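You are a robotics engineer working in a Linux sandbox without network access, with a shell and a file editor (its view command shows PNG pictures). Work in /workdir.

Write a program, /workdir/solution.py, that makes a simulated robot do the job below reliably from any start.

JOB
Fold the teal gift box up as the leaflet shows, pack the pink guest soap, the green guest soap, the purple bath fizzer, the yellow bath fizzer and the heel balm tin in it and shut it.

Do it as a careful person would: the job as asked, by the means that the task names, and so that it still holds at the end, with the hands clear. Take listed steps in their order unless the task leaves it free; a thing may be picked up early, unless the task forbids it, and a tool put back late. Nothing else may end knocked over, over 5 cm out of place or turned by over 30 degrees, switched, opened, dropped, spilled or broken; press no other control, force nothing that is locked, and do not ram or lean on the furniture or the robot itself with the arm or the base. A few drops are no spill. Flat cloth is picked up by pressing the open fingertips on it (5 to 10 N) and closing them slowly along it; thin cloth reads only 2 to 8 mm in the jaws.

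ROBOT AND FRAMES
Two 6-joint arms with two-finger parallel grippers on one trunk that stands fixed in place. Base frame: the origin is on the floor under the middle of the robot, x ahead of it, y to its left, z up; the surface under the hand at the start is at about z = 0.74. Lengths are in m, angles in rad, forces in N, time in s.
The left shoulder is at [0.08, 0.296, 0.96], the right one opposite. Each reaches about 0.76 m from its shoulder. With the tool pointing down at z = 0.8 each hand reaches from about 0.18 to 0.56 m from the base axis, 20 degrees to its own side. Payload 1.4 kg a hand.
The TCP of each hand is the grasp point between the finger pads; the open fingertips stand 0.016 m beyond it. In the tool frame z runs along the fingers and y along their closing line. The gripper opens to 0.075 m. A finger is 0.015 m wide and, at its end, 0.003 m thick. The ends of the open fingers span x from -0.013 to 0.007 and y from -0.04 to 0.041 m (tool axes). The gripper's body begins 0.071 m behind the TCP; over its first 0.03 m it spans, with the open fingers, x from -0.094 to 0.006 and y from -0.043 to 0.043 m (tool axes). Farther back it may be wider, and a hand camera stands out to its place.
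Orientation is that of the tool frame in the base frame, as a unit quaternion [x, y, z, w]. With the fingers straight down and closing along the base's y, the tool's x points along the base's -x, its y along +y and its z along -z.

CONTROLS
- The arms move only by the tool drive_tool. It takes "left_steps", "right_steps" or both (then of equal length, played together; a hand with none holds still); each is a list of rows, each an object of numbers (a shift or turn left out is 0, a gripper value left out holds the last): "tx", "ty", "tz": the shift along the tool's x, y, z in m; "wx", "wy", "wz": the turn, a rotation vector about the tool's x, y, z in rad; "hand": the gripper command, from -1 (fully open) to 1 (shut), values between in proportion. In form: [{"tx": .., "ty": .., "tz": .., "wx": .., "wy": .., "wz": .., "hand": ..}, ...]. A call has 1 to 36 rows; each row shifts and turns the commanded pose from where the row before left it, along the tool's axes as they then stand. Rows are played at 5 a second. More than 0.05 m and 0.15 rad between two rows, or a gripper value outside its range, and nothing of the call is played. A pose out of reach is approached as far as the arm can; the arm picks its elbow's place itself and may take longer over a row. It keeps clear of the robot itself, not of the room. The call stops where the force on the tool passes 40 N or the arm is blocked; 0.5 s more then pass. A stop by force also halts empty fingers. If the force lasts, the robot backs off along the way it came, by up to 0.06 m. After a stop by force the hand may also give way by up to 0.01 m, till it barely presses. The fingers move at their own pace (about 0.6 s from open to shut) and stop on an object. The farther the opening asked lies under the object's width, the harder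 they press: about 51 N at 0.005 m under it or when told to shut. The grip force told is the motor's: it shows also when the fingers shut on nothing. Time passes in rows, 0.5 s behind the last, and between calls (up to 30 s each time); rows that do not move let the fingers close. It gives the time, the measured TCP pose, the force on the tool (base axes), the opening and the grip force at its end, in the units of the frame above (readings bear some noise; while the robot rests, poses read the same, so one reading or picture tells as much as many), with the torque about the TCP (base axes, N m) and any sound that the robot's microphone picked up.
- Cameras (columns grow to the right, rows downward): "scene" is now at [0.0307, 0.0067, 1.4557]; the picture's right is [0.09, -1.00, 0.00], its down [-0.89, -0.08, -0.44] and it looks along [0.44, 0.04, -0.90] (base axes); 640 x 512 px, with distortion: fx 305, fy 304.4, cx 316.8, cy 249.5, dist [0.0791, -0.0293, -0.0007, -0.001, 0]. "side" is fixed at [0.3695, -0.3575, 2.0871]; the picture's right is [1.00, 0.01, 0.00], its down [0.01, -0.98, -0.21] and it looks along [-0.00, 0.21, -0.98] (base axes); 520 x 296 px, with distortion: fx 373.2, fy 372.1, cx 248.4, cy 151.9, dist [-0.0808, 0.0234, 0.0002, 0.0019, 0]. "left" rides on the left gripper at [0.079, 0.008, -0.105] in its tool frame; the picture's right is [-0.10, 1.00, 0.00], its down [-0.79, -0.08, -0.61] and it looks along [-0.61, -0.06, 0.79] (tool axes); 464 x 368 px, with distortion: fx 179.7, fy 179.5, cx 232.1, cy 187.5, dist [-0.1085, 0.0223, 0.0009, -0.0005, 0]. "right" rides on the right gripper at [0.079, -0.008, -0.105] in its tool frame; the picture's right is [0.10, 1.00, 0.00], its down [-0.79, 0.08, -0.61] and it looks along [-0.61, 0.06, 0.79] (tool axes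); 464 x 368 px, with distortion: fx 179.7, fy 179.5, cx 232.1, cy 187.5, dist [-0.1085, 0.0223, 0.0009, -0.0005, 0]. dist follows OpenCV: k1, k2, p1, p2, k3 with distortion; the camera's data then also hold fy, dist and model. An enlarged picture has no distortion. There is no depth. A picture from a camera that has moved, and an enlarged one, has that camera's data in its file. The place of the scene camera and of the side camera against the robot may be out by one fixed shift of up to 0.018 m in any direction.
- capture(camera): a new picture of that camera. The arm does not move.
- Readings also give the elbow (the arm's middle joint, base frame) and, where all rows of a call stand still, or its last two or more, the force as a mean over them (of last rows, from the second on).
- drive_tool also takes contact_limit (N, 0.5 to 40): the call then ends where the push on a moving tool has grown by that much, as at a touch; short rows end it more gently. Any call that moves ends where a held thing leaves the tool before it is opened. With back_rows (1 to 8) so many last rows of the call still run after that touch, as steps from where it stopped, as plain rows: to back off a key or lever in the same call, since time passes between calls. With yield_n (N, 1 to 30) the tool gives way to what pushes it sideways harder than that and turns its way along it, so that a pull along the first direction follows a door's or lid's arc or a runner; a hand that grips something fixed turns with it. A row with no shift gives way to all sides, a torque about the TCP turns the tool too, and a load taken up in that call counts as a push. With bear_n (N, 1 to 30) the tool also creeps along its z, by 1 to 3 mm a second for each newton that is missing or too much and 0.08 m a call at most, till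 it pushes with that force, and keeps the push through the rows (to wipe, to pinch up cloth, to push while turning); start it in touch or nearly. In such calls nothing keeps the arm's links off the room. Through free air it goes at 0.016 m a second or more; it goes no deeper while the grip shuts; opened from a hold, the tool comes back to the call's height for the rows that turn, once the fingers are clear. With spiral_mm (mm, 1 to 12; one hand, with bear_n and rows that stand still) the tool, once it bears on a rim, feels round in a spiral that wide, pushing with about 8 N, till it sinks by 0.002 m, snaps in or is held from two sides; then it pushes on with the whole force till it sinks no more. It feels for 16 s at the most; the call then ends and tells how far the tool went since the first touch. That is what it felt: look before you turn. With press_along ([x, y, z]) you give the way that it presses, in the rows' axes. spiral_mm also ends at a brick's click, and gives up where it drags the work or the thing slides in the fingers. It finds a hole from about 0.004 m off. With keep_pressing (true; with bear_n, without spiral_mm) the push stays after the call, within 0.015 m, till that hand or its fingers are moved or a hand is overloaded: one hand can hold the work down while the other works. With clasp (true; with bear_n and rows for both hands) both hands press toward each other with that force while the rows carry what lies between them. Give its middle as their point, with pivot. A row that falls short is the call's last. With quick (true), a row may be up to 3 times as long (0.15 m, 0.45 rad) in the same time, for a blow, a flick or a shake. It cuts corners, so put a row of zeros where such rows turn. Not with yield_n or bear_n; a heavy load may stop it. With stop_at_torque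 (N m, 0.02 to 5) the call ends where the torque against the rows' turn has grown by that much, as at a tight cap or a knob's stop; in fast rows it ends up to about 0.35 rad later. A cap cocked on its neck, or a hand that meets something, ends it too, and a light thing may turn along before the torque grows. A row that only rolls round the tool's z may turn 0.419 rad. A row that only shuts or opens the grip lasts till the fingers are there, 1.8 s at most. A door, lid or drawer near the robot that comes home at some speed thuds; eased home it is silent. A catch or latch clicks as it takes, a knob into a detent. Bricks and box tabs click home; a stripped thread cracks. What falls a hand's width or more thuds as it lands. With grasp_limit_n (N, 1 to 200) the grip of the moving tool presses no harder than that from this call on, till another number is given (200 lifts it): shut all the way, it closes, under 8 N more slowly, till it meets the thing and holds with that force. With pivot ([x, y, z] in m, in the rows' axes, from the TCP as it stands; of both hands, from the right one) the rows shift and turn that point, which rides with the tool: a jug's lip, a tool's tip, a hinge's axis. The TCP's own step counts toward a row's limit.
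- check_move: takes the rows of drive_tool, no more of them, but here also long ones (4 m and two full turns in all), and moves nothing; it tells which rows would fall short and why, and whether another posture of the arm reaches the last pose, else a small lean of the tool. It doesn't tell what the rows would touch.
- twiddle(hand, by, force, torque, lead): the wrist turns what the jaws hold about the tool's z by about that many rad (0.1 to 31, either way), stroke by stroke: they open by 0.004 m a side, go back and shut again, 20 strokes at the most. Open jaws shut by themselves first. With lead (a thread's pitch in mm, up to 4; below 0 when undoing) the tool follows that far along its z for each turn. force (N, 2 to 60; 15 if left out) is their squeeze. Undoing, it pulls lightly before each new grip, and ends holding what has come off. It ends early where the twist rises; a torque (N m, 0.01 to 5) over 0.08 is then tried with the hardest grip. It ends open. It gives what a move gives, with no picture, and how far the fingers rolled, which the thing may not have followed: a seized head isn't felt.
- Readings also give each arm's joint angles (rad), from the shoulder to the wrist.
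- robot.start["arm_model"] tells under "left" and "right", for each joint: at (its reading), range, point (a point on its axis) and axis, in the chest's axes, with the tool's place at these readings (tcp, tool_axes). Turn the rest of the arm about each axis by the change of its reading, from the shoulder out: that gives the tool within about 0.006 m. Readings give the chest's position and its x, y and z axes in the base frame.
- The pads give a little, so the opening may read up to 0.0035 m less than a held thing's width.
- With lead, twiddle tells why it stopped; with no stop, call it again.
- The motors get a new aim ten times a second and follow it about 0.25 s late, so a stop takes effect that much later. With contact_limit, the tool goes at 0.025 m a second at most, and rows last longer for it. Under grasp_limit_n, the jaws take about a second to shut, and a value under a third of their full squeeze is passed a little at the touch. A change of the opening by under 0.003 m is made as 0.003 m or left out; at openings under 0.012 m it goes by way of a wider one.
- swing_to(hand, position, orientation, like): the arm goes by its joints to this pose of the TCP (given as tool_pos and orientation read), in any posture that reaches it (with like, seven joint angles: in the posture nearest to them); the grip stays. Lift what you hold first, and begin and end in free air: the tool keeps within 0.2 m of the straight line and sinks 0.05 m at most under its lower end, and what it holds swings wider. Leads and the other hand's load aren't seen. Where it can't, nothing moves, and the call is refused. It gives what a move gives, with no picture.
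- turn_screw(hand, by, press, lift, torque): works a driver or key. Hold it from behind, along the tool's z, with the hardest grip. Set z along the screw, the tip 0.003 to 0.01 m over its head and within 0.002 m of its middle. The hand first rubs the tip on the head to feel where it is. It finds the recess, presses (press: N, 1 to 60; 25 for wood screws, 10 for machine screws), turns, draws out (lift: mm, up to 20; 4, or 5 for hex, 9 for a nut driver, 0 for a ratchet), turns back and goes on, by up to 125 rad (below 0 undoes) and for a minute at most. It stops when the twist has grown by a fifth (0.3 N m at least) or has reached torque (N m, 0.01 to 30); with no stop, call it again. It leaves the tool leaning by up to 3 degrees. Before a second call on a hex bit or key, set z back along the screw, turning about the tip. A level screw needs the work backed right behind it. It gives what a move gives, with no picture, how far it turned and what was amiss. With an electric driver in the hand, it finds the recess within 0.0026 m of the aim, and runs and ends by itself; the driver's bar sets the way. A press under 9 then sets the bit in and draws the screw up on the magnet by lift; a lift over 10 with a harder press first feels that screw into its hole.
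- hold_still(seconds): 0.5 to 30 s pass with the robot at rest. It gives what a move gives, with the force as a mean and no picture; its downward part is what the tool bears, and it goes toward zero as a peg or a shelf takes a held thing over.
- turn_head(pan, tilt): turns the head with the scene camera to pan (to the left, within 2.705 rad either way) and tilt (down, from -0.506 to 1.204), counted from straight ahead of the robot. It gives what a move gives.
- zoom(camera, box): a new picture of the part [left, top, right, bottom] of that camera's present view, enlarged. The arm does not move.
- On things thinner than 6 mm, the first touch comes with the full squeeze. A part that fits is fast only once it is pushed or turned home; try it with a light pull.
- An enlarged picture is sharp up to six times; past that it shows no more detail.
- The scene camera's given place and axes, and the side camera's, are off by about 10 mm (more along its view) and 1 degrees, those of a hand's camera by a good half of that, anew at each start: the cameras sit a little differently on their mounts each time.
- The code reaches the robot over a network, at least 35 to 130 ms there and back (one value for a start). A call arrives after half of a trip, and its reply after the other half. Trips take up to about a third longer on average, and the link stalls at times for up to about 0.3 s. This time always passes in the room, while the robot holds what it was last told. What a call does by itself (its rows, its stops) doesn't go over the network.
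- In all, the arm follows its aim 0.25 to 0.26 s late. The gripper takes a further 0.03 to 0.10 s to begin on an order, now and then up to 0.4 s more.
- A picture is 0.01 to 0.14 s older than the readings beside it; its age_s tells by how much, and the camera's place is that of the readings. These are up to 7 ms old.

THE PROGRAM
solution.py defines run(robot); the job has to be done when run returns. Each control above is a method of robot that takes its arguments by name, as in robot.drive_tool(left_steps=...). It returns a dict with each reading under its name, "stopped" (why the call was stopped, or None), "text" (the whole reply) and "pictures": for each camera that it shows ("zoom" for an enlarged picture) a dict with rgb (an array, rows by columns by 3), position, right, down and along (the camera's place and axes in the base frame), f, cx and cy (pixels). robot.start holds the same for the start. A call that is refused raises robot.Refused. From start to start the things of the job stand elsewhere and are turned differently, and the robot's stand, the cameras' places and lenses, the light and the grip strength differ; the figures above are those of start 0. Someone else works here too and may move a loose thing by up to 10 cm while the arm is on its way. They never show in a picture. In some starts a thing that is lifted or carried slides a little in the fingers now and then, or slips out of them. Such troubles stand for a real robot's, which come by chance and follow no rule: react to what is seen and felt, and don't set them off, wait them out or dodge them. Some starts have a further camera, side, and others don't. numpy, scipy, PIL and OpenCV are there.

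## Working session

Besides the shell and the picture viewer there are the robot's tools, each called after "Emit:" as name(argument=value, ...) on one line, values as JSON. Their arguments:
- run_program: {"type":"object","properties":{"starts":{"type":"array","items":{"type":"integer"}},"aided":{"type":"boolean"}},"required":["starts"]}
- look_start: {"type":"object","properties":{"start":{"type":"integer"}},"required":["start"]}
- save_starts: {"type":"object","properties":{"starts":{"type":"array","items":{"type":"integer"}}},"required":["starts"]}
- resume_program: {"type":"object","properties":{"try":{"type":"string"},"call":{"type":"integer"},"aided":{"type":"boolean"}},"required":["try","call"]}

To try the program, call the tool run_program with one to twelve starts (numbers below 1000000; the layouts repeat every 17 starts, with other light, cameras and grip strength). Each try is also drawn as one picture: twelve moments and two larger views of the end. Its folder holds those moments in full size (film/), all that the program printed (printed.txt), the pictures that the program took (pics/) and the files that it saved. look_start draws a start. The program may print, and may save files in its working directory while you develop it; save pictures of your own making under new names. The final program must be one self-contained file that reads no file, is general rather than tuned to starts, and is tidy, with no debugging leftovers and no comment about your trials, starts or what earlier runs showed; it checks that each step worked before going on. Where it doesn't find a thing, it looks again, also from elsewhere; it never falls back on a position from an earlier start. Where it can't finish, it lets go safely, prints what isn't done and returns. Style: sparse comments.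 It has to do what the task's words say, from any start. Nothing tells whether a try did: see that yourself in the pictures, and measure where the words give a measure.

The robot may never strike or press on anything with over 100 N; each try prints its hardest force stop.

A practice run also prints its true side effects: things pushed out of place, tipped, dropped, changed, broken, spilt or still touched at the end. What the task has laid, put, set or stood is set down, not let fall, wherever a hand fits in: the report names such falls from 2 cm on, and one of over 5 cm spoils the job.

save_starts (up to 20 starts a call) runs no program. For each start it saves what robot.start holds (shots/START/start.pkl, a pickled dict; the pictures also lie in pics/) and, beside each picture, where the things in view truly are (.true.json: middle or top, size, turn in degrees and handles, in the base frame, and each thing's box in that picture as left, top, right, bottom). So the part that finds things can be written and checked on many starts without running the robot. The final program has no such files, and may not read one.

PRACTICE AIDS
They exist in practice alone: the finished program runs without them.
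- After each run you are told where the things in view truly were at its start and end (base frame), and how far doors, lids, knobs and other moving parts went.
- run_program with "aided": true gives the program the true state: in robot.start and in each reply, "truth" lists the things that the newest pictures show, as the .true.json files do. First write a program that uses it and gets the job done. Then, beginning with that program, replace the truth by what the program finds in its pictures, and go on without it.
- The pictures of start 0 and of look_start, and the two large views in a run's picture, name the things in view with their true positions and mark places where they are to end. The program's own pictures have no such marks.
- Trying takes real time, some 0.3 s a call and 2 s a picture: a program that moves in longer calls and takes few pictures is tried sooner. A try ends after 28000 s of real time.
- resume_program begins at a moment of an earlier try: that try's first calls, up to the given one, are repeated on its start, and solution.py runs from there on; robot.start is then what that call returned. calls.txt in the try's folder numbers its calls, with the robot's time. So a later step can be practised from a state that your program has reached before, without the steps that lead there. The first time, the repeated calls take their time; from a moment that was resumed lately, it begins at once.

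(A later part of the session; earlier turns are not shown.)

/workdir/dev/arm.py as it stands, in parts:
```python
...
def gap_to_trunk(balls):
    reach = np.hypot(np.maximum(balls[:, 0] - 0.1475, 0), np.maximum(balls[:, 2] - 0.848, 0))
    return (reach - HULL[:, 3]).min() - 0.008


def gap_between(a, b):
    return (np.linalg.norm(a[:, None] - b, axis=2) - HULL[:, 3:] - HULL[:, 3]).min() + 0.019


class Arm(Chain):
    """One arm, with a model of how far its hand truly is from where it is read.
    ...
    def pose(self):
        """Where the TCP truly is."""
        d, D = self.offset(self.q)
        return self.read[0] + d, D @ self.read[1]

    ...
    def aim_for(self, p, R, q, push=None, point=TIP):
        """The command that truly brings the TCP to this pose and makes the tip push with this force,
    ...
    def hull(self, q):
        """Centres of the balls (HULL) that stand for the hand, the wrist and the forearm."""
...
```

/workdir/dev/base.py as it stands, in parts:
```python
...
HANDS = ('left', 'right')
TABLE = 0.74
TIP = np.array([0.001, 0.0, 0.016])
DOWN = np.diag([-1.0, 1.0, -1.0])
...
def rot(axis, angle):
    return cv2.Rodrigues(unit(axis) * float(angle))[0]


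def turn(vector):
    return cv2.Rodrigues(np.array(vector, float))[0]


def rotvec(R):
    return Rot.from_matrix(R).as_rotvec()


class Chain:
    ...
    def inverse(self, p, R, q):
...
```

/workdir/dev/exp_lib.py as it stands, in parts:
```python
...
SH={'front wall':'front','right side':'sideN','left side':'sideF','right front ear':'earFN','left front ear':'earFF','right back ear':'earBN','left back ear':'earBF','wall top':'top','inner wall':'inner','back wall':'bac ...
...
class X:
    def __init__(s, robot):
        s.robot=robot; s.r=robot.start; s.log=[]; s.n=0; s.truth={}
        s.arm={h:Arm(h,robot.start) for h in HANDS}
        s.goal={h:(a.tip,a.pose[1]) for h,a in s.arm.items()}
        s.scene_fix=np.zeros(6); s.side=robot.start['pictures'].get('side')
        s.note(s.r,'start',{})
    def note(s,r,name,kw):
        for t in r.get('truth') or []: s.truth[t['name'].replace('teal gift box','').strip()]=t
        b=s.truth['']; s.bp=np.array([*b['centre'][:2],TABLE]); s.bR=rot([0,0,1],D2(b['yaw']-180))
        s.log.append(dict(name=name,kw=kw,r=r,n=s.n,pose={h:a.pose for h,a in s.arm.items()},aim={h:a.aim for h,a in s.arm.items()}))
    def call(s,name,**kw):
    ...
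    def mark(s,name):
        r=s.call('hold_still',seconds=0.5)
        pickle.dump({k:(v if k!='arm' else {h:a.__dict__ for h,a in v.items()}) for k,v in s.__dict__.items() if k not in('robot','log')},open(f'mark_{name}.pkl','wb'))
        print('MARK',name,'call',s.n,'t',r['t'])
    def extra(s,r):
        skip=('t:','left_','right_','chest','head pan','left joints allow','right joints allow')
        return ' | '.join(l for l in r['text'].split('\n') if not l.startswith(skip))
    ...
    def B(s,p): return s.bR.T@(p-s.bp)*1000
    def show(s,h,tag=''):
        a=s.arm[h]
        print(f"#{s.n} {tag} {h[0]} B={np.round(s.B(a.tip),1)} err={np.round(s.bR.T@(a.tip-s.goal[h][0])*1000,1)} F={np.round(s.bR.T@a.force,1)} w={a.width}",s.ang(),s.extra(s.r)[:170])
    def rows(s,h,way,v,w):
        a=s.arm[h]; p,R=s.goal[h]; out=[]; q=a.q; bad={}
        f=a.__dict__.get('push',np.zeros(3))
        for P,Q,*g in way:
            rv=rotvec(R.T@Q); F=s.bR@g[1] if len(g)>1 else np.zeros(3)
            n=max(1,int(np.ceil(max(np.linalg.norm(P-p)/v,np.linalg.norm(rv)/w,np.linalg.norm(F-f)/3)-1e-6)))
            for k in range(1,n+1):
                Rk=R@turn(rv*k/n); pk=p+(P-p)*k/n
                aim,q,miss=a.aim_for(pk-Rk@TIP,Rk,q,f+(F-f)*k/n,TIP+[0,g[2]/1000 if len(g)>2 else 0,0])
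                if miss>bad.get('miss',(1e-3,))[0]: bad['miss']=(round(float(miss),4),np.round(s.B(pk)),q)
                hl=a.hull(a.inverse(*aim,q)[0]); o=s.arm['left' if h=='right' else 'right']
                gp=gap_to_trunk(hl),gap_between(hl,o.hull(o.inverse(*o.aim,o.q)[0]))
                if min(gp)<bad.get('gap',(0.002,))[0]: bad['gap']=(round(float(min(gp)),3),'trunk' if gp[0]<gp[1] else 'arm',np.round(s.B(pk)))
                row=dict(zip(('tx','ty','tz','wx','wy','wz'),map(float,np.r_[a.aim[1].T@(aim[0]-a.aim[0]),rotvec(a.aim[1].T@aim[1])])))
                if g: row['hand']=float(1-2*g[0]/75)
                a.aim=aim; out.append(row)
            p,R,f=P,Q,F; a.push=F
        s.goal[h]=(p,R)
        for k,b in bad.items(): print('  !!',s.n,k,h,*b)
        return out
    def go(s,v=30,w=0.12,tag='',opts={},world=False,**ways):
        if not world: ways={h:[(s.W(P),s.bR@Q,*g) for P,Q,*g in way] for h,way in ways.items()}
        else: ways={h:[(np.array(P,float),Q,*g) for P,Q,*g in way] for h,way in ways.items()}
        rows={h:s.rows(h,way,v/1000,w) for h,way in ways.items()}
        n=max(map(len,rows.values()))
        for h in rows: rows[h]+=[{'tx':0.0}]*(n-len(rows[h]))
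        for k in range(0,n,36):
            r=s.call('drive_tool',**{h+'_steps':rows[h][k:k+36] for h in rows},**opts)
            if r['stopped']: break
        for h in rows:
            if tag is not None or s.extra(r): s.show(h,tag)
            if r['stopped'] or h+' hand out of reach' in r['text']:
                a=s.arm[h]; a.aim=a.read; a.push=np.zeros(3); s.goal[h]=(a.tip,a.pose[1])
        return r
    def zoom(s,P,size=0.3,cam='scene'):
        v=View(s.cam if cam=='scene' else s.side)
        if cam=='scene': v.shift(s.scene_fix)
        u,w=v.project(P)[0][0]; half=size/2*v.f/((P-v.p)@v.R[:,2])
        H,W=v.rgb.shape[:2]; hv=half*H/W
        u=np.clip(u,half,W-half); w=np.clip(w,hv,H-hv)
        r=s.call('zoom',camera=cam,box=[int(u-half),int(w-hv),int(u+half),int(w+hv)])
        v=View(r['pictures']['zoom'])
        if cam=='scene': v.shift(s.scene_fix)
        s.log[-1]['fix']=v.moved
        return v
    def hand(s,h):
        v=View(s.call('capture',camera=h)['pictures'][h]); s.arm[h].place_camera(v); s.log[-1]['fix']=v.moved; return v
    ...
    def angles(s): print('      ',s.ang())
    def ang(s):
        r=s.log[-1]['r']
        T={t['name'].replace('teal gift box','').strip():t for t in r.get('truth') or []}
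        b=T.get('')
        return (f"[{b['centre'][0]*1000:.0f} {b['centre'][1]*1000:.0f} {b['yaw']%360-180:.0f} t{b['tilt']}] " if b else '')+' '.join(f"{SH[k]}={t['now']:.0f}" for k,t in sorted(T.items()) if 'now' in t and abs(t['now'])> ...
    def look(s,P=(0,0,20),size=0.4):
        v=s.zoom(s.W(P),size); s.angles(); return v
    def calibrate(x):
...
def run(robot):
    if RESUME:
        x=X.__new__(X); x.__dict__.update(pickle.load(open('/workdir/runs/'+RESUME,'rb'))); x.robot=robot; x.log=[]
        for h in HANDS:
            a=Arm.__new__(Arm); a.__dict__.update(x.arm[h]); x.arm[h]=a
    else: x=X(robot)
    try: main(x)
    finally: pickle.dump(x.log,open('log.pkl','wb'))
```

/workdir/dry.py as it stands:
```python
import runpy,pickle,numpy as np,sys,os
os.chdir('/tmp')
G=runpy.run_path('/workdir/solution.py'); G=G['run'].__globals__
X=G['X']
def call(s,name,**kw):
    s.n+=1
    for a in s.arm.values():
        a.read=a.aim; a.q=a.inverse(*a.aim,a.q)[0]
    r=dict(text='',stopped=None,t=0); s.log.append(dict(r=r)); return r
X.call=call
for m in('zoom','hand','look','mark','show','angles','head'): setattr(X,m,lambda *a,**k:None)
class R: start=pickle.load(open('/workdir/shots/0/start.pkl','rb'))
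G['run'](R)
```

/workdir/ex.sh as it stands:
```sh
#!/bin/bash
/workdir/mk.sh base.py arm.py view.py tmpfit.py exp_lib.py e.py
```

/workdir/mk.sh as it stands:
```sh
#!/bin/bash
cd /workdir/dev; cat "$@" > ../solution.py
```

View /workdir/pics/m.png

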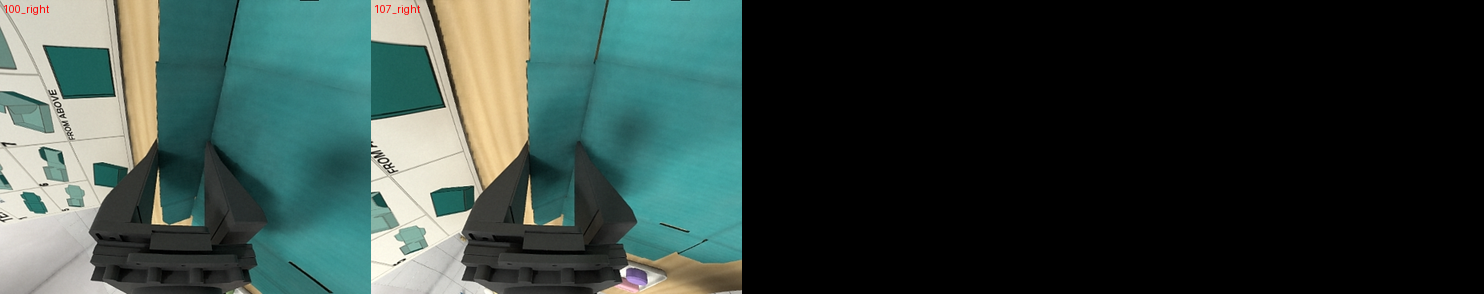

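```bash
cd /workdir
cat > dev/reach.py <<'EOF'
import pickle
exec(open('/workdir/dev/base.py').read()+open('/workdir/dev/arm.py').read())
D2=np.radians
np.set_printoptions(suppress=True,linewidth=200,precision=3)
def tool(lean_az,tilt,x_az):
    a=D2(lean_az)
    return rot([-np.sin(a),np.cos(a),0],-D2(tilt))@rot([0,0,1],D2(x_az-180))@DOWN
st=pickle.load(open('/workdir/shots/0/start.pkl','rb'))
arm={h:Arm(h,st) for h in HANDS}
def ok(h,P,R):
    a=arm[h]; q0=a.q.copy(); q0[0]=np.arctan2(*(np.array(P)-a.shoulder)[[1,0]])*(1 if h=='right' else -1); q0[5]=0; q0[1]=0.8; q0[2]=1.2;q0[3]=1
    q,m=a.inverse(P-R@TIP,R,q0)
    return '.' if m>1e-3 else 'T' if gap_to_trunk(a.hull(q))<0.003 else '#'
if __name__=='__main__':
    a=arm['right']; print(a.lo,a.hi); print(a.points); print(a.axes)
    xs=np.arange(0.2,0.72,0.02)
    for z in (0.003,0.06,0.11):
      for xaz in (270,180):
        print('z',z,'xaz',xaz,' x=.20 .. .70 (y=-0.2), marks at .3 .4 .5 .6')
        for t in (-70,-60,-50,-40,-25,0,25,40,50,60):
            s=''.join(ok('right',np.array([x,-0.2,TABLE+z]),tool(0,t,xaz)) for x in xs)
            s2=''.join(ok('right',np.array([x,-0.1,TABLE+z]),tool(90,t,xaz)) for x in xs)
            s3=''.join(ok('right',np.array([x,-0.45,TABLE+z]),tool(90,t,xaz)) for x in xs)
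            f=lambda s:' '.join(s[i:i+5] for i in range(0,25,5))
            print(f'{t:4d} radial',f(s),' lateral y=-.1',f(s2),' y=-.45',f(s3))
        if z>0.01: break
EOF
python dev/reach.py; python - <<'EOF'
import json,glob
for s in range(17):
    T={}
    for f in glob.glob(f'/workdir/shots/{s}/pics/*.true.json'):
        d=json.load(open(f))
        for t in (d if isinstance(d,list) else d['things']): T[t['name']]=t
    print(s,*[f"{k[:8]} {T[k].get('centre',T[k].get('top'))[:2]} {T[k]['yaw']:.0f}" for k in sorted(T) if not any(w in k for w in('box ','soap','fizz','tin')) or k in('soap tray','gift box leaflet')])
print({k:T[k].get('size') for k in T if 'teal' not in k})
EOF
```

```text
[-2.583 -1.536  0.035 -1.536  0.035 -2.059] [3.019 2.059 3.054 1.536 3.107 2.059]
[[ 0.06  -0.3    0.919]
 [ 0.076 -0.288  0.96 ]
 [ 0.164 -0.225  1.201]
 [ 0.368 -0.077  1.193]
 [ 0.401 -0.053  1.12 ]
 [ 0.37  -0.076  1.084]]
[[ 0.     0.     1.   ]
 [-0.586  0.81   0.   ]
 [-0.586  0.81   0.   ]
 [-0.586  0.81   0.   ]
 [-0.81  -0.586 -0.016]
 [ 0.009  0.016 -1.   ]]
z 0.003 xaz 270  x=.20 .. .70 (y=-0.2), marks at .3 .4 .5 .6
 -70 radial ..... ..... ..... ..... .....  lateral y=-.1 ..... ..... ..... ..... .....  y=-.45 T#### ##### ##### #.##. .....
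 -60 radial ###.. ..... ..... ..... .....  lateral y=-.1 ..... ..... ..... ..... .....  y=-.45 T#### ##### ##### ##.## .....
 -50 radial ##### #.... ..... ..... .....  lateral y=-.1 T#### ..... ..... ..... .....  y=-.45 T#### ##### ##### ###.# .....
 -40 radial ##### ####. ..... ..... .....  lateral y=-.1 T#### ##### ..... ..... .....  y=-.45 T#### ##### ##### ####. .....
 -25 radial ##### ##### ###.. ..... .....  lateral y=-.1 T#### ##### ####. ..... .....  y=-.45 T#### ##### ##### ##### .....
   0 radial T#### ##### ##### ####. .....  lateral y=-.1 T#### ##### ##### ##... .....  y=-.45 ...## ##### ##### ##### .....
  25 radial TTT## ##### ##### ##### #####  lateral y=-.1 T#### ##### ##### ##### .....  y=-.45 ..... ..... ...## ###.. .....
  40 radial TTTTT T#### ##### ##### #####  lateral y=-.1 T#### ##### ##### ##### .....  y=-.45 ..... ..... ..... ..... .....
  50 radial TTTTT TTT## ##### ##### #####  lateral y=-.1 T#### ##### ##### ##### #....  y=-.45 ..... ..... ..... ..... .....
  60 radial TTTTT TTTTT T#### ##### #####  lateral y=-.1 T#### ##### ##### ##### #....  y=-.45 ..... ..... ..... ..... .....
z 0.003 xaz 180  x=.20 .. .70 (y=-0.2), marks at .3 .4 .5 .6
 -70 radial #.... ..... ..... ..... .....  lateral y=-.1 ..... ..... ..... ..... .....  y=-.45 TTTT# ##### ##### ##... .....
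 -60 radial ###.. ..... ..... ..... .....  lateral y=-.1 ..... ..... ..... ..... .....  y=-.45 TTTT# ##### ##### ###.. .....
 -50 radial ##### ..... ..... ..... .....  lateral y=-.1 TTTT# ..... ..... ..... .....  y=-.45 TTTT# ##### ##### ###.. .....
 -40 radial ##### ###.. ..... ..... .....  lateral y=-.1 TTTT# ####. ..... ..... .....  y=-.45 TTTT# ##### ##### ###.. .....
 -25 radial ##### ##### ##... ..... .....  lateral y=-.1 TTTT# ##### ###.. ..... .....  y=-.45 TTTT# ##### ##### ###.. .....
   0 radial TTT## ##### ##### ###.. .....  lateral y=-.1 TTT## ##### ##### #.... .....  y=-.45 TTT## ##### ##### ##... .....
  25 radial TTTTT T#### ##### ##### ###..  lateral y=-.1 TTTT# ##### ##### ###.. .....  y=-.45 TTTT# ##### ##### ..... .....
  40 radial ...TT TT### ##### ##### #####  lateral y=-.1 TTTT# ##### ##### ###.. .....  y=-.45 TTTT# ##### ##... ..... .....
  50 radial ..... TT### ##### ##### #####  lateral y=-.1 TTTT# ##### ##### ###.. .....  y=-.45 TTTT# ####. ..... ..... .....
  60 radial ..... ...## ##### ##### #####  lateral y=-.1 TTTT# ##### ##### ###.. .....  y=-.45 TTTT. ..... ..... ..... .....
z 0.06 xaz 270  x=.20 .. .70 (y=-0.2), marks at .3 .4 .5 .6
 -70 radial ..... ..... ..... ..... .....  lateral y=-.1 ..... ..... ..... ..... .....  y=-.45 T#### ##### ##### #.##. .....
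 -60 radial ##... ..... ..... ..... .....  lateral y=-.1 ..... ..... ..... ..... .....  y=-.45 T#### ##### ##### ##.## .....
 -50 radial ####. ..... ..... ..... .....  lateral y=-.1 T#... ..... ..... ..... .....  y=-.45 T#### ##### ##### ###.. .....
 -40 radial ##### ##... ..... ..... .....  lateral y=-.1 T#### ###.. ..... ..... .....  y=-.45 T#### ##### ##### ####. .....
 -25 radial ##### ##### ##... ..... .....  lateral y=-.1 T#### ##### ###.. ..... .....  y=-.45 T#### ##### ##### ####. .....
   0 radial ##### ##### ##### ####. .....  lateral y=-.1 ##### ##### ##### ##... .....  y=-.45 ...## ##### ##### ####. .....
  25 radial TT### ##### ##### ##### #####  lateral y=-.1 ##### ##### ##### ####. .....  y=-.45 ..... ..... ...## ##... .....
  40 radial TTTT# ##### ##### ##### #####  lateral y=-.1 ##### ##### ##### ##### .....  y=-.45 ..... ..... ..... ..... .....
  50 radial TTTTT ##### ##### ##### #####  lateral y=-.1 T#### ##### ##### ##### #....  y=-.45 ..... ..... ..... ..... .....
  60 radial TTTTT TTT## ##### ##### #####  lateral y=-.1 T#### ##### ##### ##### #....  y=-.45 ..... ..... ..... ..... .....
z 0.11 xaz 270  x=.20 .. .70 (y=-0.2), marks at .3 .4 .5 .6
 -70 radial ..... ..... ..... ..... .....  lateral y=-.1 ..... ..... ..... ..... .....  y=-.45 T#### ##### ##### #.### .....
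 -60 radial ..... ..... ..... ..... .....  lateral y=-.1 ..... ..... ..... ..... .....  y=-.45 T#### ##### ##### ##..# .....
 -50 radial ##... ..... ..... ..... .....  lateral y=-.1 ..... ..... ..... ..... .....  y=-.45 T#### ##### ##### ##.#. .....
 -40 radial ##### ..... ..... ..... .....  lateral y=-.1 T#### ..... ..... ..... .....  y=-.45 T#### ##### ##### ###.# .....
 -25 radial ##### ##### ..... ..... .....  lateral y=-.1 ##### ##### #.... ..... .....  y=-.45 ##### ##### ##### ####. .....
   0 radial ##### ##### ##### ###.. .....  lateral y=-.1 ##### ##### ##### #.... .....  y=-.45 ...## ##### ##### ####. .....
  25 radial ##### ##### ##### ##### ####.  lateral y=-.1 ##### ##### ##### ####. .....  y=-.45 ..... ..... ...## #.... .....
  40 radial ##### ##### ##### ##### #####  lateral y=-.1 ##### ##### ##### ##### .....  y=-.45 ..... ..... ..... ..... .....
  50 radial ##### ##### ##### ##### #####  lateral y=-.1 ##### ##### ##### ##### .....  y=-.45 ..... ..... ..... ..... .....
  60 radial TTTT# ##### ##### ##### #####  lateral y=-.1 ##### ##### ##### ##### #....  y=-.45 ..... ..... ..... ..... .....
0 teal gif [0.372, -0.137] 171
1 teal gif [0.427, -0.32] 178
2 soap tra [0.39, 0.13] -90 teal gif [0.42, -0.166] 169
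3 soap tra [0.383, 0.129] 96 teal gif [0.299, -0.21] 177
4 soap tra [0.39, 0.13] -90 teal gif [0.413, -0.161] 170
5 soap tra [0.534, 0.051] -85 teal gif [0.441, -0.243] 174
6 soap tra [0.49, 0.18] -90 teal gif [0.485, -0.113] -159
7 soap tra [0.49, 0.18] -90 teal gif [0.474, -0.176] -172
8 soap tra [0.44, 0.03] -90 teal gif [0.42, -0.257] 175
9 soap tra [0.49, 0.23] -90 teal gif [0.463, -0.099] -150
10 teal gif [0.466, -0.238] -172
11 soap tra [0.39, 0.23] -90 teal gif [0.413, -0.122] 170
12 teal gif [0.471, -0.276] 179
13 soap tra [0.34, 0.13] -90 teal gif [0.317, -0.194] -158
14 soap tra [0.39, 0.13] -90 teal gif [0.399, -0.158] -172
15 soap tra [0.39, 0.18] -90 teal gif [0.41, -0.134] -175
16 soap tra [0.387, 0.131] -92 teal gif [0.395, -0.282] 162
{'pink guest soap': [0.036, 0.054, 0.019], 'green guest soap': [0.036, 0.054, 0.019], 'purple bath fizzer': [0.04, 0.04, 0.019], 'yellow bath fizzer': [0.04, 0.04, 0.019], 'heel balm tin': [0.042, 0.042, 0.018], 'soap tray': [0.17, 0.25, 0.011]}
```

```bash
cd /workdir
cat > dev/e.py <<'EOF'
RESUME='015_start0/mark_a.pkl'
def main(x):
    sg=1; Y=-10; xaz=270; nm='left side'
    x.look([sg*110,0,20],0.35)
    def at(phi,w,grip,N,ax=88,z=4.5,up=0):
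        A=np.array([sg*ax,Y,z]); d=w*np.array([sg*np.cos(D2(phi)),0,np.sin(D2(phi))])
        R=tool(90-90*sg,phi,xaz)
        return (A+d/2-up*R[:,2],R,grip,[0,0,-N],-np.sign(R[:,1]@d)*w/2)
    W=lambda: x.arm['right'].width*1000
    th=lambda: x.truth[nm]['now']
    for k in range(4):
        w=min(70,51*np.cos(D2(th()))+18)
        x.go(right=[at(0,w,w,0,up=60),at(0,w,w,0,up=10)],tag=None)
        x.go(right=[at(0,w,w,0),at(0,w,w,8)]+[at(0,w-18,w-24,8)]*3,v=5,opts=dict(grasp_limit_n=12),tag='shut')
        if th()>55: break
        w=W()
        x.go(right=[at(p,w,w-6,8) for p in range(5,51,5)],tag='roll')
        x.go(right=[at(50,w,w-6,0,up=2)]+[at(50,u,u,0,up=4) for u in np.linspace(w+5,66,4)]+[at(50,66,66,0,up=40),at(0,66,66,0,up=60)],tag='free')
    w=W()
    x.go(right=[at(0,u,max(0,u-4),8) for u in np.linspace(w,2,6)],tag='close')
    for phi in (0,15,25,35,45):
        x.go(right=[([91,Y,10],tool(0,th()-90,xaz),0)]*4+[at(phi,3,0,5,ax=90)]*2,tag=f'over{phi}')
        x.go(right=[([91,Y,7],tool(0,phi-22,xaz),0)]+[([91,Y,9],tool(0,phi-22,xaz),30)]*3,tag='free')
    x.call('hold_still',seconds=30); x.angles()
    x.go(right=[([91,Y,10],tool(0,th()-90,xaz),0)]*4+[at(-25,3,0,5,ax=90)]*2,tag=f'back')
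    x.go(right=[([91,Y,7],tool(0,0,xaz),0)]+[([91,Y,9],tool(0,0,xaz),30)]*3+[([91,Y,80],tool(0,0,xaz),30)],tag='free')
    x.mark('a')
    # ear
    def ear(e,grip,z=36,N=0,sy=1):
        c,s=np.cos(D2(e)),np.sin(D2(e))
        return ([93+z*np.cos(D2(th()))-30*s,sy*(78.4+30*c),z],tool(0,0,(90 if sy>0 else 270)+sy*e),grip,[0,0,-N])
    for sy,N in((1,0),(-1,4)):
        x.go(right=[ear(0,30,90,sy=sy)],w=0.14,tag=None)
        x.look([sg*90,sy*80,20],0.25)
        x.go(right=[ear(0,30,sy=sy)]+[ear(0,0,sy=sy)]*4,tag='ear')
        for e in (30,60,90,115):
            x.go(right=[ear(u,0,N=N,sy=sy) for u in np.linspace(e-22,e,4)],tag=f'e{e}')
        x.go(right=[ear(95,0,sy=sy)]+[ear(95,30,sy=sy)]*3+[ear(95,30,90,sy=sy)],tag='free')
    x.mark('b')
EOF
./ex.sh; python dry.py
```

```text
  !! 86 miss right 0.1793 [ 91. -10.  10.] [ 0.3   1.43  0.58  1.4   1.18 -1.34]
  !! 88 miss right 0.2032 [ 91. -10.  10.] [ 0.3   1.48  0.43  1.41  1.18 -1.36]
  !! 90 miss right 0.1879 [ 91. -10.  10.] [ 0.3   1.45  0.53  1.39  1.18 -1.35]
  !! 92 miss right 0.2032 [ 91. -10.  10.] [ 0.3   1.48  0.43  1.41  1.18 -1.36]
  !! 94 miss right 0.1868 [ 91. -10.  10.] [ 0.3   1.44  0.54  1.39  1.18 -1.35]
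  !! 97 miss right 0.2032 [ 91. -10.  10.] [ 0.3   1.48  0.43  1.41  1.18 -1.36]
  !! 99 miss right 0.0103 [176. 108.  90.] [0.41 1.19 0.51 1.38 1.58 2.06]
  !! 100 miss right 0.0214 [126. 108.  36.] [0.47 0.95 1.18 0.94 1.58 2.06]
  !! 101 miss right 0.007 [124. 108.  36.] [0.47 0.96 1.17 0.95 1.58 2.06]
  !! 105 miss right 0.0161 [146.  76.  90.] [0.42 1.23 0.43 1.38 1.58 0.46]
  !! 106 miss right 0.0123 [148.  59.  90.] [0.41 1.4  0.09 1.54 1.58 0.31]
  !! 107 miss right 0.2921 [ 159. -108.   72.] [ 0.19  2.06  0.03  1.54  1.58 -1.24]
  !! 108 miss right 0.2516 [ 124. -108.   36.] [ 0.21  2.06  0.03  1.54  1.58 -1.14]
  !! 109 miss right 0.2444 [ 109. -103.   36.] [ 0.2   2.06  0.03  1.54  1.58 -0.64]
  !! 110 miss right 0.2414 [ 96. -78.  36.] [0.17 2.06 0.03 1.54 1.58 0.28]
  !! 111 miss right 0.2448 [ 99. -66.  36.] [0.15 2.06 0.03 1.54 1.58 0.69]
  !! 112 miss right 0.3014 [146. -76.  90.] [0.13 2.06 0.03 1.54 1.58 0.33]
```

Emit:
resume_program(try="015_start0", call=69, aided=true)

```text
start 0: the program ran to its end; ended at 252 s after 47 calls; force stops 0; side effects: gift box left back ear is still touched; picture: runs/017_start0/film.png
truly, at the start (base frame, m): teal gift box middle [0.372, -0.137, 0.741], turned 171.0 degrees; pink guest soap middle [0.31, 0.22, 0.753], turned -87.0 degrees; teal gift box inside top [0.372, -0.139, 0.743], turned 171.0 degrees; green guest soap middle [0.392, 0.138, 0.753], turned -87.0 degrees; purple bath fizzer middle [0.31, 0.138, 0.753], turned -90.0 degrees; yellow bath fizzer middle [0.392, 0.22, 0.753], turned -90.0 degrees; heel balm tin middle [0.472, 0.18, 0.753], turned -90.0 degrees; teal gift box front wall middle [0.389, -0.031, 0.741], turned to -0.0 degrees (shut 90.0, open 0.0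); teal gift box right side middle [0.256, -0.118, 0.741], turned to 0.0 degrees (shut 90.0, open 0.0); teal gift box right front ear middle [0.273, -0.012, 0.741], turned to -0.0 degrees (shut 90.0, open 0.0); teal gift box wall top middle [0.393, -0.003, 0.741], turned to -0.0 degrees (shut 90.0, open 0.0); teal gift box inner wall middle [0.398, 0.026, 0.741], turned to -0.0 degrees (shut 90.0, open 0.0); teal gift box back wall middle [0.355, -0.243, 0.741], turned to -0.0 degrees (shut 90.0, open 0.0); teal gift box right back ear middle [0.239, -0.224, 0.741], turned to 0.0 degrees (shut 90.0, open 0.0); teal gift box left side middle [0.488, -0.156, 0.741], turned to 0.0 degrees (shut 90.0, open 0.0); teal gift box left front ear middle [0.504, -0.049, 0.741], turned to -0.0 degrees (shut 90.0, open 0.0)
truly, at the end (base frame, m): teal gift box middle [0.51, -0.304, 0.747], turned -17.0 degrees; pink guest soap middle [0.311, 0.223, 0.753], turned -86.0 degrees; teal gift box inside top [0.51, -0.302, 0.748], turned -17.0 degrees; green guest soap middle [0.394, 0.143, 0.753], turned -86.0 degrees; purple bath fizzer middle [0.312, 0.141, 0.753], turned -89.0 degrees; yellow bath fizzer middle [0.392, 0.225, 0.753], turned -89.0 degrees; heel balm tin middle [0.473, 0.187, 0.753], turned -89.0 degrees; teal gift box left back ear middle [0.453, -0.173, 0.765], turned to -2.2 degrees (shut 90.0, open 0.0); teal gift box back wall middle [0.541, -0.201, 0.741], turned to 3.6 degrees (shut 90.0, open 0.0); teal gift box left side middle [0.423, -0.275, 0.772], turned to 89.5 degrees (shut 90.0, open 0.0); teal gift box left lid wing middle [0.471, -0.069, 0.742], turned to 0.1 degrees (shut 90.0, open 0.0); teal gift box lid middle [0.572, -0.104, 0.742], turned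 to -0.0 degrees (shut 90.0, open 0.0); soap tray middle [0.391, 0.185, 0.745], turned -89.0 degrees; teal gift box left front ear middle [0.418, -0.372, 0.778], turned to 56.4 degrees (shut 90.0, open 0.0); teal gift box right back ear middle [0.653, -0.236, 0.742], turned to 3.4 degrees (shut 90.0, open 0.0); teal gift box lid flap middle [0.6, -0.011, 0.742], turned to 0.1 degrees (shut 90.0, open 0.0)
truly, parts that move: teal gift box front wall turns from 90 (shut) to 0 (open) degrees: -0 at the start, -0 to 0.7 on the way, 0.6 at the end; teal gift box right side turns from 90 (shut) to 0 (open) degrees: 0 at the start, 0 to 0.5 on the way, 0.4 at the end; teal gift box right front ear turns from 90 (shut) to 0 (open) degrees: -0 at the start, -0 to 0.8 on the way, 0.8 at the end; teal gift box wall top turns from 90 (shut) to 0 (open) degrees: -0 at the start, -0 to -0 on the way, 0 at the end; teal gift box inner wall turns from 90 (shut) to 0 (open) degrees: -0 at the start, -0 to -0 on the way, 0 at the end; teal gift box back wall turns from 90 (shut) to 0 (open) degrees: -0 at the start, -0.3 to 4.6 on the way, 3.6 at the end; teal gift box right back ear turns from 90 (shut) to 0 (open) degrees: 0 at the start, 0 to 4.3 on the way, 3.4 at the end; teal gift box left side turns from 90 (shut) to 0 (open) degrees: 0 at the start, 0 to 134.5 on the way, 89.5 at the end
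w 23 (row 23: joint 6 at its end (1 is at the shoulder); short by 0.003 m and 0.07 rad)
       [313 -134 0 t0] sideF=70
  !! 101 miss right 0.0197 [105. 108.  36.] [0.6  0.72 1.6  0.75 1.58 2.06]
#102 ear r B=[119.6 103.2  79. ] err=[14.3 -5.2 43. ] F=[ 1.4  0.1 -0.3] w=0.0297 [313 -134 0 t0] sideF=70 right hand out of reach, approached as far as the arm can: row 1 (row 1: joint 6 at its end (1 is at the shoulder); short by 0.019 m and 0.035 rad)
#103 e30 r B=[ 84.4 106.6  44.7] err=[0.7 1.4 8.7] F=[0.8 0.8 3.6] w=0.0035 [331 -143 6 t0] front=1 earFF=21 sideF=83 earFN=1 
#104 e60 r B=[67.8 94.5 44.7] err=[-2.1  1.   8.7] F=[-2.3 -0.8  2.8] w=0.0028 [336 -145 8 t0] front=1 earFF=56 sideF=87 earFN=1 
#105 e90 r B=[63.  79.1 44.3] err=[-0.7  0.4  8.3] F=[-5.5 -2.9  2.6] w=0.0028 [339 -146 9 t0] front=1 earFF=88 sideF=88 earFN=1 
#106 e115 r B=[65.3 66.3 44.4] err=[-1.1  0.4  8.4] F=[-2.6 -0.7  3.4] w=0.0028 [340 -146 9 t0] front=1 earFF=114 sideF=87 earFN=1 
#107 free r B=[72.5 79.  88.8] err=[ 2.5  1.7 -1.2] F=[ 0.4  1.  -1.6] w=0.0297 [339 -149 10 t0] front=1 earFF=57 sideF=70 earFN=1 
       [339 -149 10 t0] earFF=57 sideF=70
#110 ear r B=[  98.4 -107.5   39.7] err=[-6.7 -0.3  3.7] F=[-0.1  0.   5.2] w=0.0032 [341 -148 9 t3] back=3 earBF=-1 earFF=56 sideF=83 earBN=2 
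#111 e30 r B=[  92.5 -109.2   39.2] err=[-0.7 -0.2  3.2] F=[ 0.3 -0.3  5.2] w=0.0025 [391 -103 -21 t3] back=3 earBF=-2 earFF=56 sideF=89 earBN=2 earFN=1 
#112 e60 r B=[  96.1 -108.2   39.4] err=[ 1.3 -0.7  3.4] F=[1.  0.9 4.3] w=0.0041 [500 -95 -75 t3] back=3 earBF=-2 earFF=56 sideF=88 earBN=3 
#113 e90 r B=[  93.8 -105.9   37.8] err=[ 2.6 -5.1  1.8] F=[ 2.5 -1.2  6.8] w=0.0028 [555 -251 -165 t5] back=5 earBF=-3 earFF=56 sideF=89 earBN=4 
  !! 113 miss right 0.3003 [ 66. -66.  36.] [0.22 0.48 2.05 0.55 1.58 2.06]
#114 e115 r B=[  92.1 -105.3   38.3] err=[ 28.8 -21.8   2.3] F=[-0.5 -1.9  4.6] w=0.0028 [510 -303 163 t4] back=4 earBF=-2 earFF=56 sideF=90 earBN=4 right hand out of reach, approached as far as the arm can: row 6 (row 6: joint 6 at its end (1 is at the shoulder); short by 0.002 m and 0.105 rad)
  !! 114 miss right 0.342 [ 64. -76.  90.] [0.22 0.32 2.03 0.73 1.58 2.06]
#115 free r B=[  92.  -104.3   38.1] err=[ 28.1 -28.5 -51.9] F=[ 2.8 -0.7  4.6] w=0.0028 [510 -303 163 t4] back=4 earBF=-2 earFF=56 sideF=90 earBN=3 right hand out of reach, approached as far as the arm can: row 1 (row 1: joint 6 at its end (1 is at the shoulder); short by 0.002 m and 0.105 rad)
MARK b call 116 t 252.2
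```

```bash
cd /workdir; head -22 runs/017_start0/printed.txt
```

```text
       [366 -136 -8 t0] sideF=23
#72 shut r B=[113.5 -10.1   4. ] err=[ 2.1 -0.1 -0.5] F=[2.9 1.3 6.6] w=0.0462 [366 -136 -8 t0] sideF=24 
#73 roll r B=[103.4 -10.6  28.6] err=[ 3.5 -0.2  6.4] F=[0.1 0.3 0.1] w=0.0403 [369 -136 -8 t1] sideF=77 stopped in row 10 (right hand): the held thing left the tool; the commanded pose is now the measured one
#74 free r B=[122.4 -10.7  59.8] err=[-2.9  0.7 -4.7] F=[-5.  -1.8 -0.1] w=0.0658 [365 -134 -8 t0] sideF=37 
#76 shut r B=[109.  -11.    2.8] err=[-0.3 -1.2 -1.7] F=[ 1.7 -0.   9.2] w=0.0352 [364 -134 -8 t0] sideF=46 
#77 roll r B=[104.9 -11.4   9.7] err=[ 7.6 -1.2 -8.2] F=[ 0.4 -0.1  0. ] w=0.0283 [366 -134 -8 t0] sideF=69 stopped in row 3 (right hand): the held thing left the tool; the commanded pose is now the measured one
#78 free r B=[122.2 -12.1  63. ] err=[-2.9  1.5 -1.5] F=[-6.7 -3.9  0. ] w=0.0655 [362 -132 -7 t0] sideF=47 
#80 shut r B=[104.4  -9.1   3.1] err=[ 0.1  1.  -1.4] F=[1.8 0.4 7.7] w=0.0368 [363 -132 -7 t0] sideF=51 
#81 roll r B=[ 97.9 -11.2  15.7] err=[-3.1 -0.3 -2.9] F=[-1.8  0.8 10.6] w=0.0304 [362 -131 -7 t0] sideF=102 
#82 free r B=[121.2  -9.8  62.9] err=[-2.6  2.  -1.6] F=[-4.6 -3.1  0.6] w=0.066 [359 -131 -6 t0] sideF=52 
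#84 shut r B=[101.4  -7.5   3.5] err=[-1.2  2.6 -1. ] F=[1.8 0.8 7.6] w=0.0304 [360 -131 -6 t0] sideF=59 
#85 close r B=[90.1 -9.3  3.3] err=[ 2.1  0.8 -1.2] F=[-0.5 -1.2  8.8] w=0.0023 [361 -131 -6 t0] sideF=90 
#86 over0 r B=[90.6 -8.9  3.9] err=[-4.9  0.7 -0.6] F=[-0.3 -0.4  5.1] w=0.0028 [357 -131 -6 t0] sideF=89 
#87 free r B=[92.1 -9.6  9.4] err=[-3.8  2.6  0.4] F=[-4.1 -1.5  1. ] w=0.0297 [352 -130 -5 t0] sideF=53 
  !! 87 miss right 0.0637 [ 91. -10.   9.] [ 0.4   1.49  0.33  1.54  1.35 -1.15]
#88 over15 r B=[105.2  -2.3   9.7] err=[30.8 14.9  4.8] F=[-3.2 -1.4  6.7] w=0.0147 [370 -123 -6 t0] sideF=52 right hand out of reach, approached as far as the arm can: row 2 (row 2: joint 4 at its end (1 is at the shoulder); short by 0.003 m and 0.07 rad)
#89 free r B=[ 82.3 -15.    7. ] err=[-26.6 -11.1  -2. ] F=[-1.3 -1.  -0.7] w=0.0025 [351 -131 -4 t1] sideF=73 stopped in row 2 (right hand): the held thing left the tool; the commanded pose is now the measured one
#90 over25 r B=[90.3 -9.2  5.1] err=[-3.9 -1.4 -0. ] F=[-0.7  1.6  8.9] w=0.0028 [348 -133 -4 t0] sideF=113 
#91 free r B=[102.4 -11.   10.4] err=[0.6 1.  1.4] F=[-1.9 -0.8  0.3] w=0.0297 [337 -132 -3 t0] sideF=63 
#92 over35 r B=[ 87.7 -10.4   6.2] err=[-4.4 -1.4  0.9] F=[-2.6 -0.6  8.4] w=0.0028 [336 -133 -3 t0] sideF=124 
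#93 free r B=[104.8 -10.9  10.6] err=[0.9 0.2 1.6] F=[-0.6 -0.3 -0.1] w=0.0297 [323 -133 -2 t0] sideF=69 
#94 over45 r B=[84.4 -9.   8.1] err=[-0.6  0.2  2.5] F=[-2.2  1.6  6.3] w=0.0028 [329 -134 -2 t0] sideF=134 
```

```bash
cd /workdir; sed -n 22,30p runs/017_start0/printed.txt | cut -c1-200
```

```text
#94 over45 r B=[84.4 -9.   8.1] err=[-0.6  0.2  2.5] F=[-2.2  1.6  6.3] w=0.0028 [329 -134 -2 t0] sideF=134 
#95 free r B=[104.1 -12.3  12.7] err=[2.5 0.9 3.7] F=[ 0.5  0.9 -0.4] w=0.0299 [318 -134 0 t0] sideF=78 
       [318 -134 -1 t0] sideF=78
#97 back r B=[94.4 -9.3 11. ] err=[1.  0.7 7.1] F=[-1.7 -0.5  5.6] w=0.0028 [316 -134 -1 t0] sideF=66 
#98 free r B=[ 92.3 -12.3  77.1] err=[-1.6 -0.7 -2.9] F=[ 2.1  0.2 -1.7] w=0.0297 [313 -134 0 t0] sideF=70 
MARK a call 99 t 215.4
  !! 99 miss right 0.0147 [124. 108.  90.] [0.57 0.69 1.42 0.96 1.58 2.06]
#100 None r B=[122.8 104.9  87.6] err=[-1.  -3.5 -2.4] F=[ 0.3 -0.1 -0.8] w=0.0297 [313 -134 0 t0] sideF=70 right hand out of reach, approached as far as the arm can: row 23 (row 23: joint 6 at its en
       [313 -134 0 t0] sideF=70
```

View /workdir/runs/017_start0/film.png

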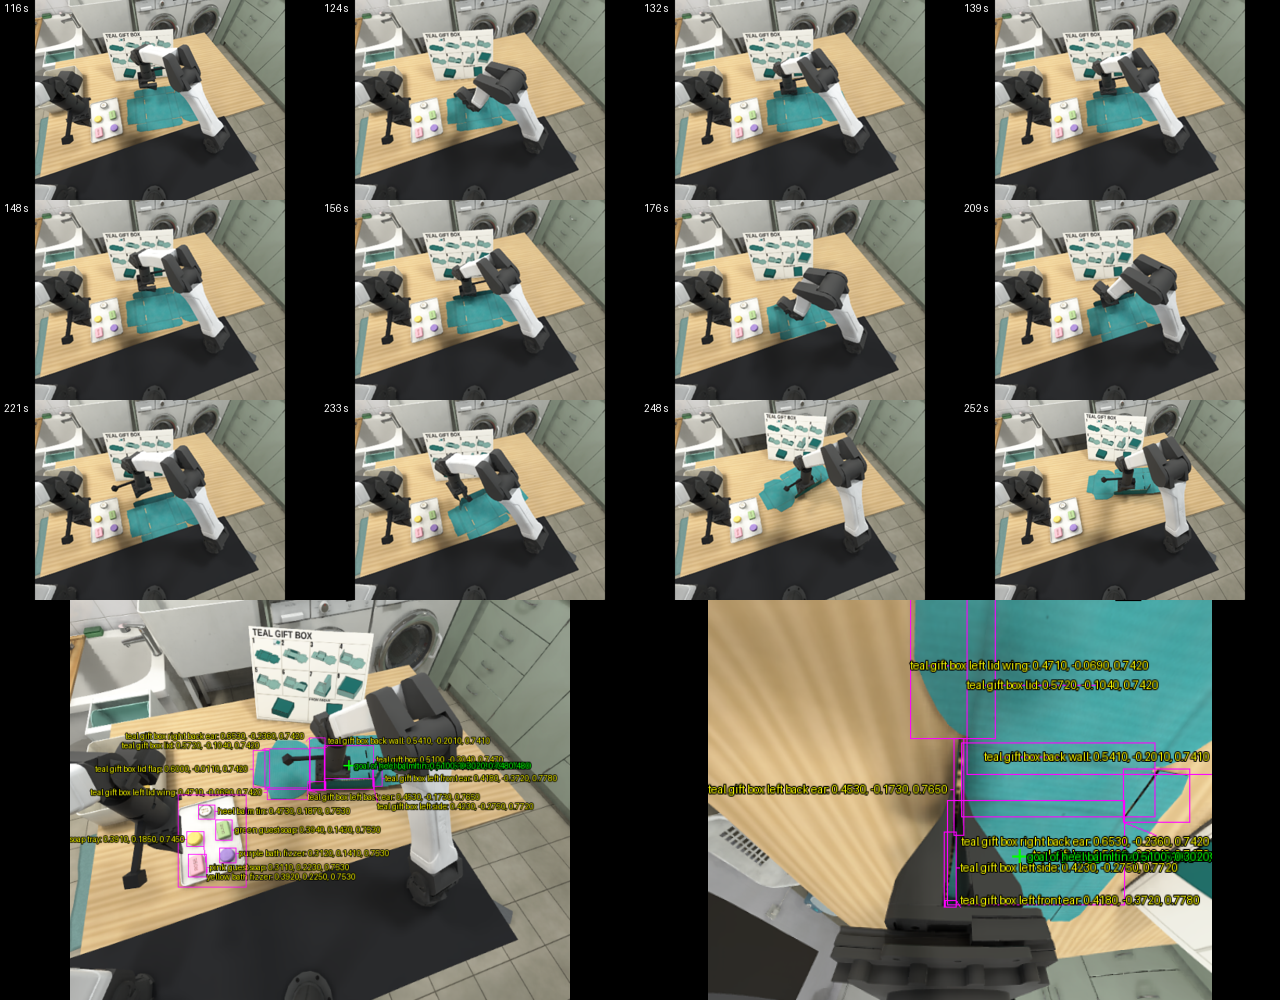

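```bash
cd /workdir
python - <<'EOF'
s=open('dev/exp_lib.py').read()
a=s.index("    def rows(s,h,way,v,w):"); b=s.index("    def zoom(s,P")
s=s[:a]+'''    def rows(s,h,way,v,w):
        a=s.arm[h]; p,R=s.goal[h]; out=[]; q=a.q; bad={}
        f=a.__dict__.get('push',np.zeros(3)); off=a.__dict__.get('off',0)
        for P,Q,*g in way:
            rv=rotvec(R.T@Q); F=s.bR@g[1] if len(g)>1 else np.zeros(3); O=g[2]/1000 if len(g)>2 else 0
            n=max(1,int(np.ceil(max(np.linalg.norm(P-p)/v,np.linalg.norm(rv)/w,np.linalg.norm(F-f)/3)-1e-6)))
            for k in range(1,n+1):
                Rk=R@turn(rv*k/n); pk=p+(P-p)*k/n
                aim,q,miss=a.aim_for(pk-Rk@TIP,Rk,q,f+(F-f)*k/n,TIP+[0,off+(O-off)*k/n,0])
                if miss>bad.get('miss',(1e-3,))[0]: bad['miss']=(round(float(miss),4),np.round(s.B(pk)),q)
                hl=a.hull(a.inverse(*aim,q)[0]); o=s.arm['left' if h=='right' else 'right']
                gp=gap_to_trunk(hl),gap_between(hl,o.hull(o.inverse(*o.aim,o.q)[0]))
                if min(gp)<bad.get('gap',(0.002,))[0]: bad['gap']=(round(float(min(gp)),3),'trunk' if gp[0]<gp[1] else 'arm',np.round(s.B(pk)))
                out.append((aim,g[0] if g else None))
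            p,R,f,off=P,Q,F,O; a.push=F; a.off=O
        s.goal[h]=(p,R)
        for k,b in bad.items(): print('  !!',s.n,k,h,*b)
        return out
    def go(s,v=30,w=0.12,tag=None,opts={},world=False,**ways):
        if not world: ways={h:[(s.W(P),s.bR@Q,*g) for P,Q,*g in way] for h,way in ways.items()}
        else: ways={h:[(np.array(P,float),Q,*g) for P,Q,*g in way] for h,way in ways.items()}
        aims={h:s.rows(h,way,v/1000,w) for h,way in ways.items()}
        n=max(map(len,aims.values())); k=0
        for h in aims: aims[h]+=aims[h][-1:]*(n-len(aims[h]))
        while k<n:
            rows={h:[] for h in aims}; idx=[]
            while k<n and len(idx)<36:
                d={h:np.r_[s.arm[h].aim[1].T@(aims[h][k][0][0]-s.arm[h].aim[0]),rotvec(s.arm[h].aim[1].T@aims[h][k][0][1])] for h in aims}
                part=min(1,1/max(1e-9,*(max(np.linalg.norm(e[:3])/0.048,np.linalg.norm(e[3:])/0.148) for e in d.values())))
                for h,e in d.items():
                    a=s.arm[h]; e=e*part; row=dict(zip(('tx','ty','tz','wx','wy','wz'),map(float,e)))
                    if aims[h][k][1] is not None: row['hand']=float(np.clip(1-2*aims[h][k][1]/75,-1,1))
                    rows[h].append(row); a.aim=a.aim[0]+a.aim[1]@e[:3],a.aim[1]@turn(e[3:])
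                k+=part==1; idx.append(k)
            r=s.call('drive_tool',**{h+'_steps':rows[h] for h in rows},**opts)
            if r['stopped']:
                for h in rows: s.arm[h].aim=s.arm[h].read
                if 'left the tool' in r['stopped']:
                    k=idx[int(re.search(r'in row (\\d+)',r['text'])[1])-1]; print('  (left tool)',k,n); continue
            if r['stopped'] or 'hand out of reach' in r['text']:
                for h in rows:
                    s.show(h,tag); a=s.arm[h]; a.aim=a.read; a.push=np.zeros(3); s.goal[h]=(a.tip,a.pose[1])
                if s.strict: raise SystemExit
                return r
        for h in aims:
            if tag is not None or s.extra(r): s.show(h,tag)
        return r
    strict=True
    def sync(s):
        b=s.truth['']; s.bp=np.array([*b['centre'][:2],TABLE]); s.bR=rot([0,0,1],D2(b['yaw']-180))
    def th(s,n): return s.truth[{v:k for k,v in SH.items()}[n]]['now']
'''+s[b:]
s=s.replace("        b=s.truth['']; s.bp=np.array([*b['centre'][:2],TABLE]); s.bR=rot([0,0,1],D2(b['yaw']-180))\n        s.log","        s.log")
s=s.replace("s.note(s.r,'start',{})","s.note(s.r,'start',{}); s.sync()")
s=s.replace("v=s.zoom(s.W(P),size); s.angles(); return v","s.sync(); v=s.zoom(s.W(P),size); s.sync(); s.angles(); return v")
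s=s.replace("import json,","import re, json,")
s=s.replace("    try: main(x)\n","    try: main(x)\n    except SystemExit: print('ABORT')\n")
s=s.replace('''print(f"#{s.n} {tag} {h[0]} B={np.round(s.B(a.tip),1)} err={np.round(s.bR.T@(a.tip-s.goal[h][0])*1000,1)} F={np.round(s.bR.T@a.force,1)} w={a.width}",s.ang(),s.extra(s.r)[:170])''','''I=lambda v:','.join(f'{e:.0f}' for e in v+0.0)
        print(f"#{s.n} {tag} {h[0]} {I(s.B(a.tip))} e={I(s.bR.T@(a.tip-s.goal[h][0])*1000)} F={I(s.bR.T@a.force)} w={a.width*1000:.1f}",s.ang(),s.extra(s.r)[:170])''')
open('dev/exp_lib.py','w').write(s)
EOF
cat > dev/e.py <<'EOF'
RESUME='017_start0/mark_a.pkl'
def main(x):
    Y=-30; xaz=270
    x.look([110,0,20],0.35)
    a=x.arm['right']
    try:
        r=x.call('swing_to',hand='right',position=list(a.aim[0]),orientation=list(Rot.from_matrix(a.aim[1]).as_quat())); x.show('right','swing')
    except x.robot.Refused as e: print(e)
    V=tool(0,0,xaz)
    x.go(right=[([125,Y,80],V,0),([125,Y,40],V,0)])
    for X in (110,100,90,80):
        x.go(right=[([X,Y,40],V,0)],v=4,tag='push')
    x.go(right=[([110,Y,80],V,0)]); x.sync()
    x.go(right=[([80,Y,80],V,0),([80,Y,40],V,0)])
    for X in (105,115,125,175):
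        x.go(right=[([X,Y,40],V,0)],v=4,tag='pull')
    x.go(right=[([150,Y,80],V,0)]); x.look([110,0,20],0.35)
    def at(th,r,phi,grip,out=0,N=0):
        c,s=np.cos(D2(th)),np.sin(D2(th)); R=tool(0,phi,xaz); n=np.array([np.cos(D2(phi)),0,np.sin(D2(phi))])
        return (np.array([92+r*c,Y,2+r*s])-out*n,R,grip,[0,0,-N])
    for top in (150,165,180):
        x.go(right=[at(90,80,0,40),at(85,32,0,40)]+[at(85,32,0,0)]*4+[at(t,32,t-90,0,N=1) for t in range(90,131,5)],tag='130')
        x.go(right=[at(130,32,40,g,g/2-1.5) for g in (13,20,27,34)]+[at(130+k*2,32,40-8*k,34,15.5) for k in range(6)],tag='unroll')
        x.go(right=[at(t,32,0,34,15.5,N=3*(t>175)) for t in range(140,top+1,5)],tag=f'top{top}')
        x.hand('right')
        x.go(right=[at(t,32,0,34,15.5) for t in range(top,139,-10)]+[([70,Y,70],V,34)],v=5,tag='free')
        x.look([110,0,20],0.35)
    x.mark('a')
EOF
./ex.sh; sed -i "s/^class R: start=/class R: Refused=KeyError; start=/" dry.py; python dry.py
```

```text
(no output)
```

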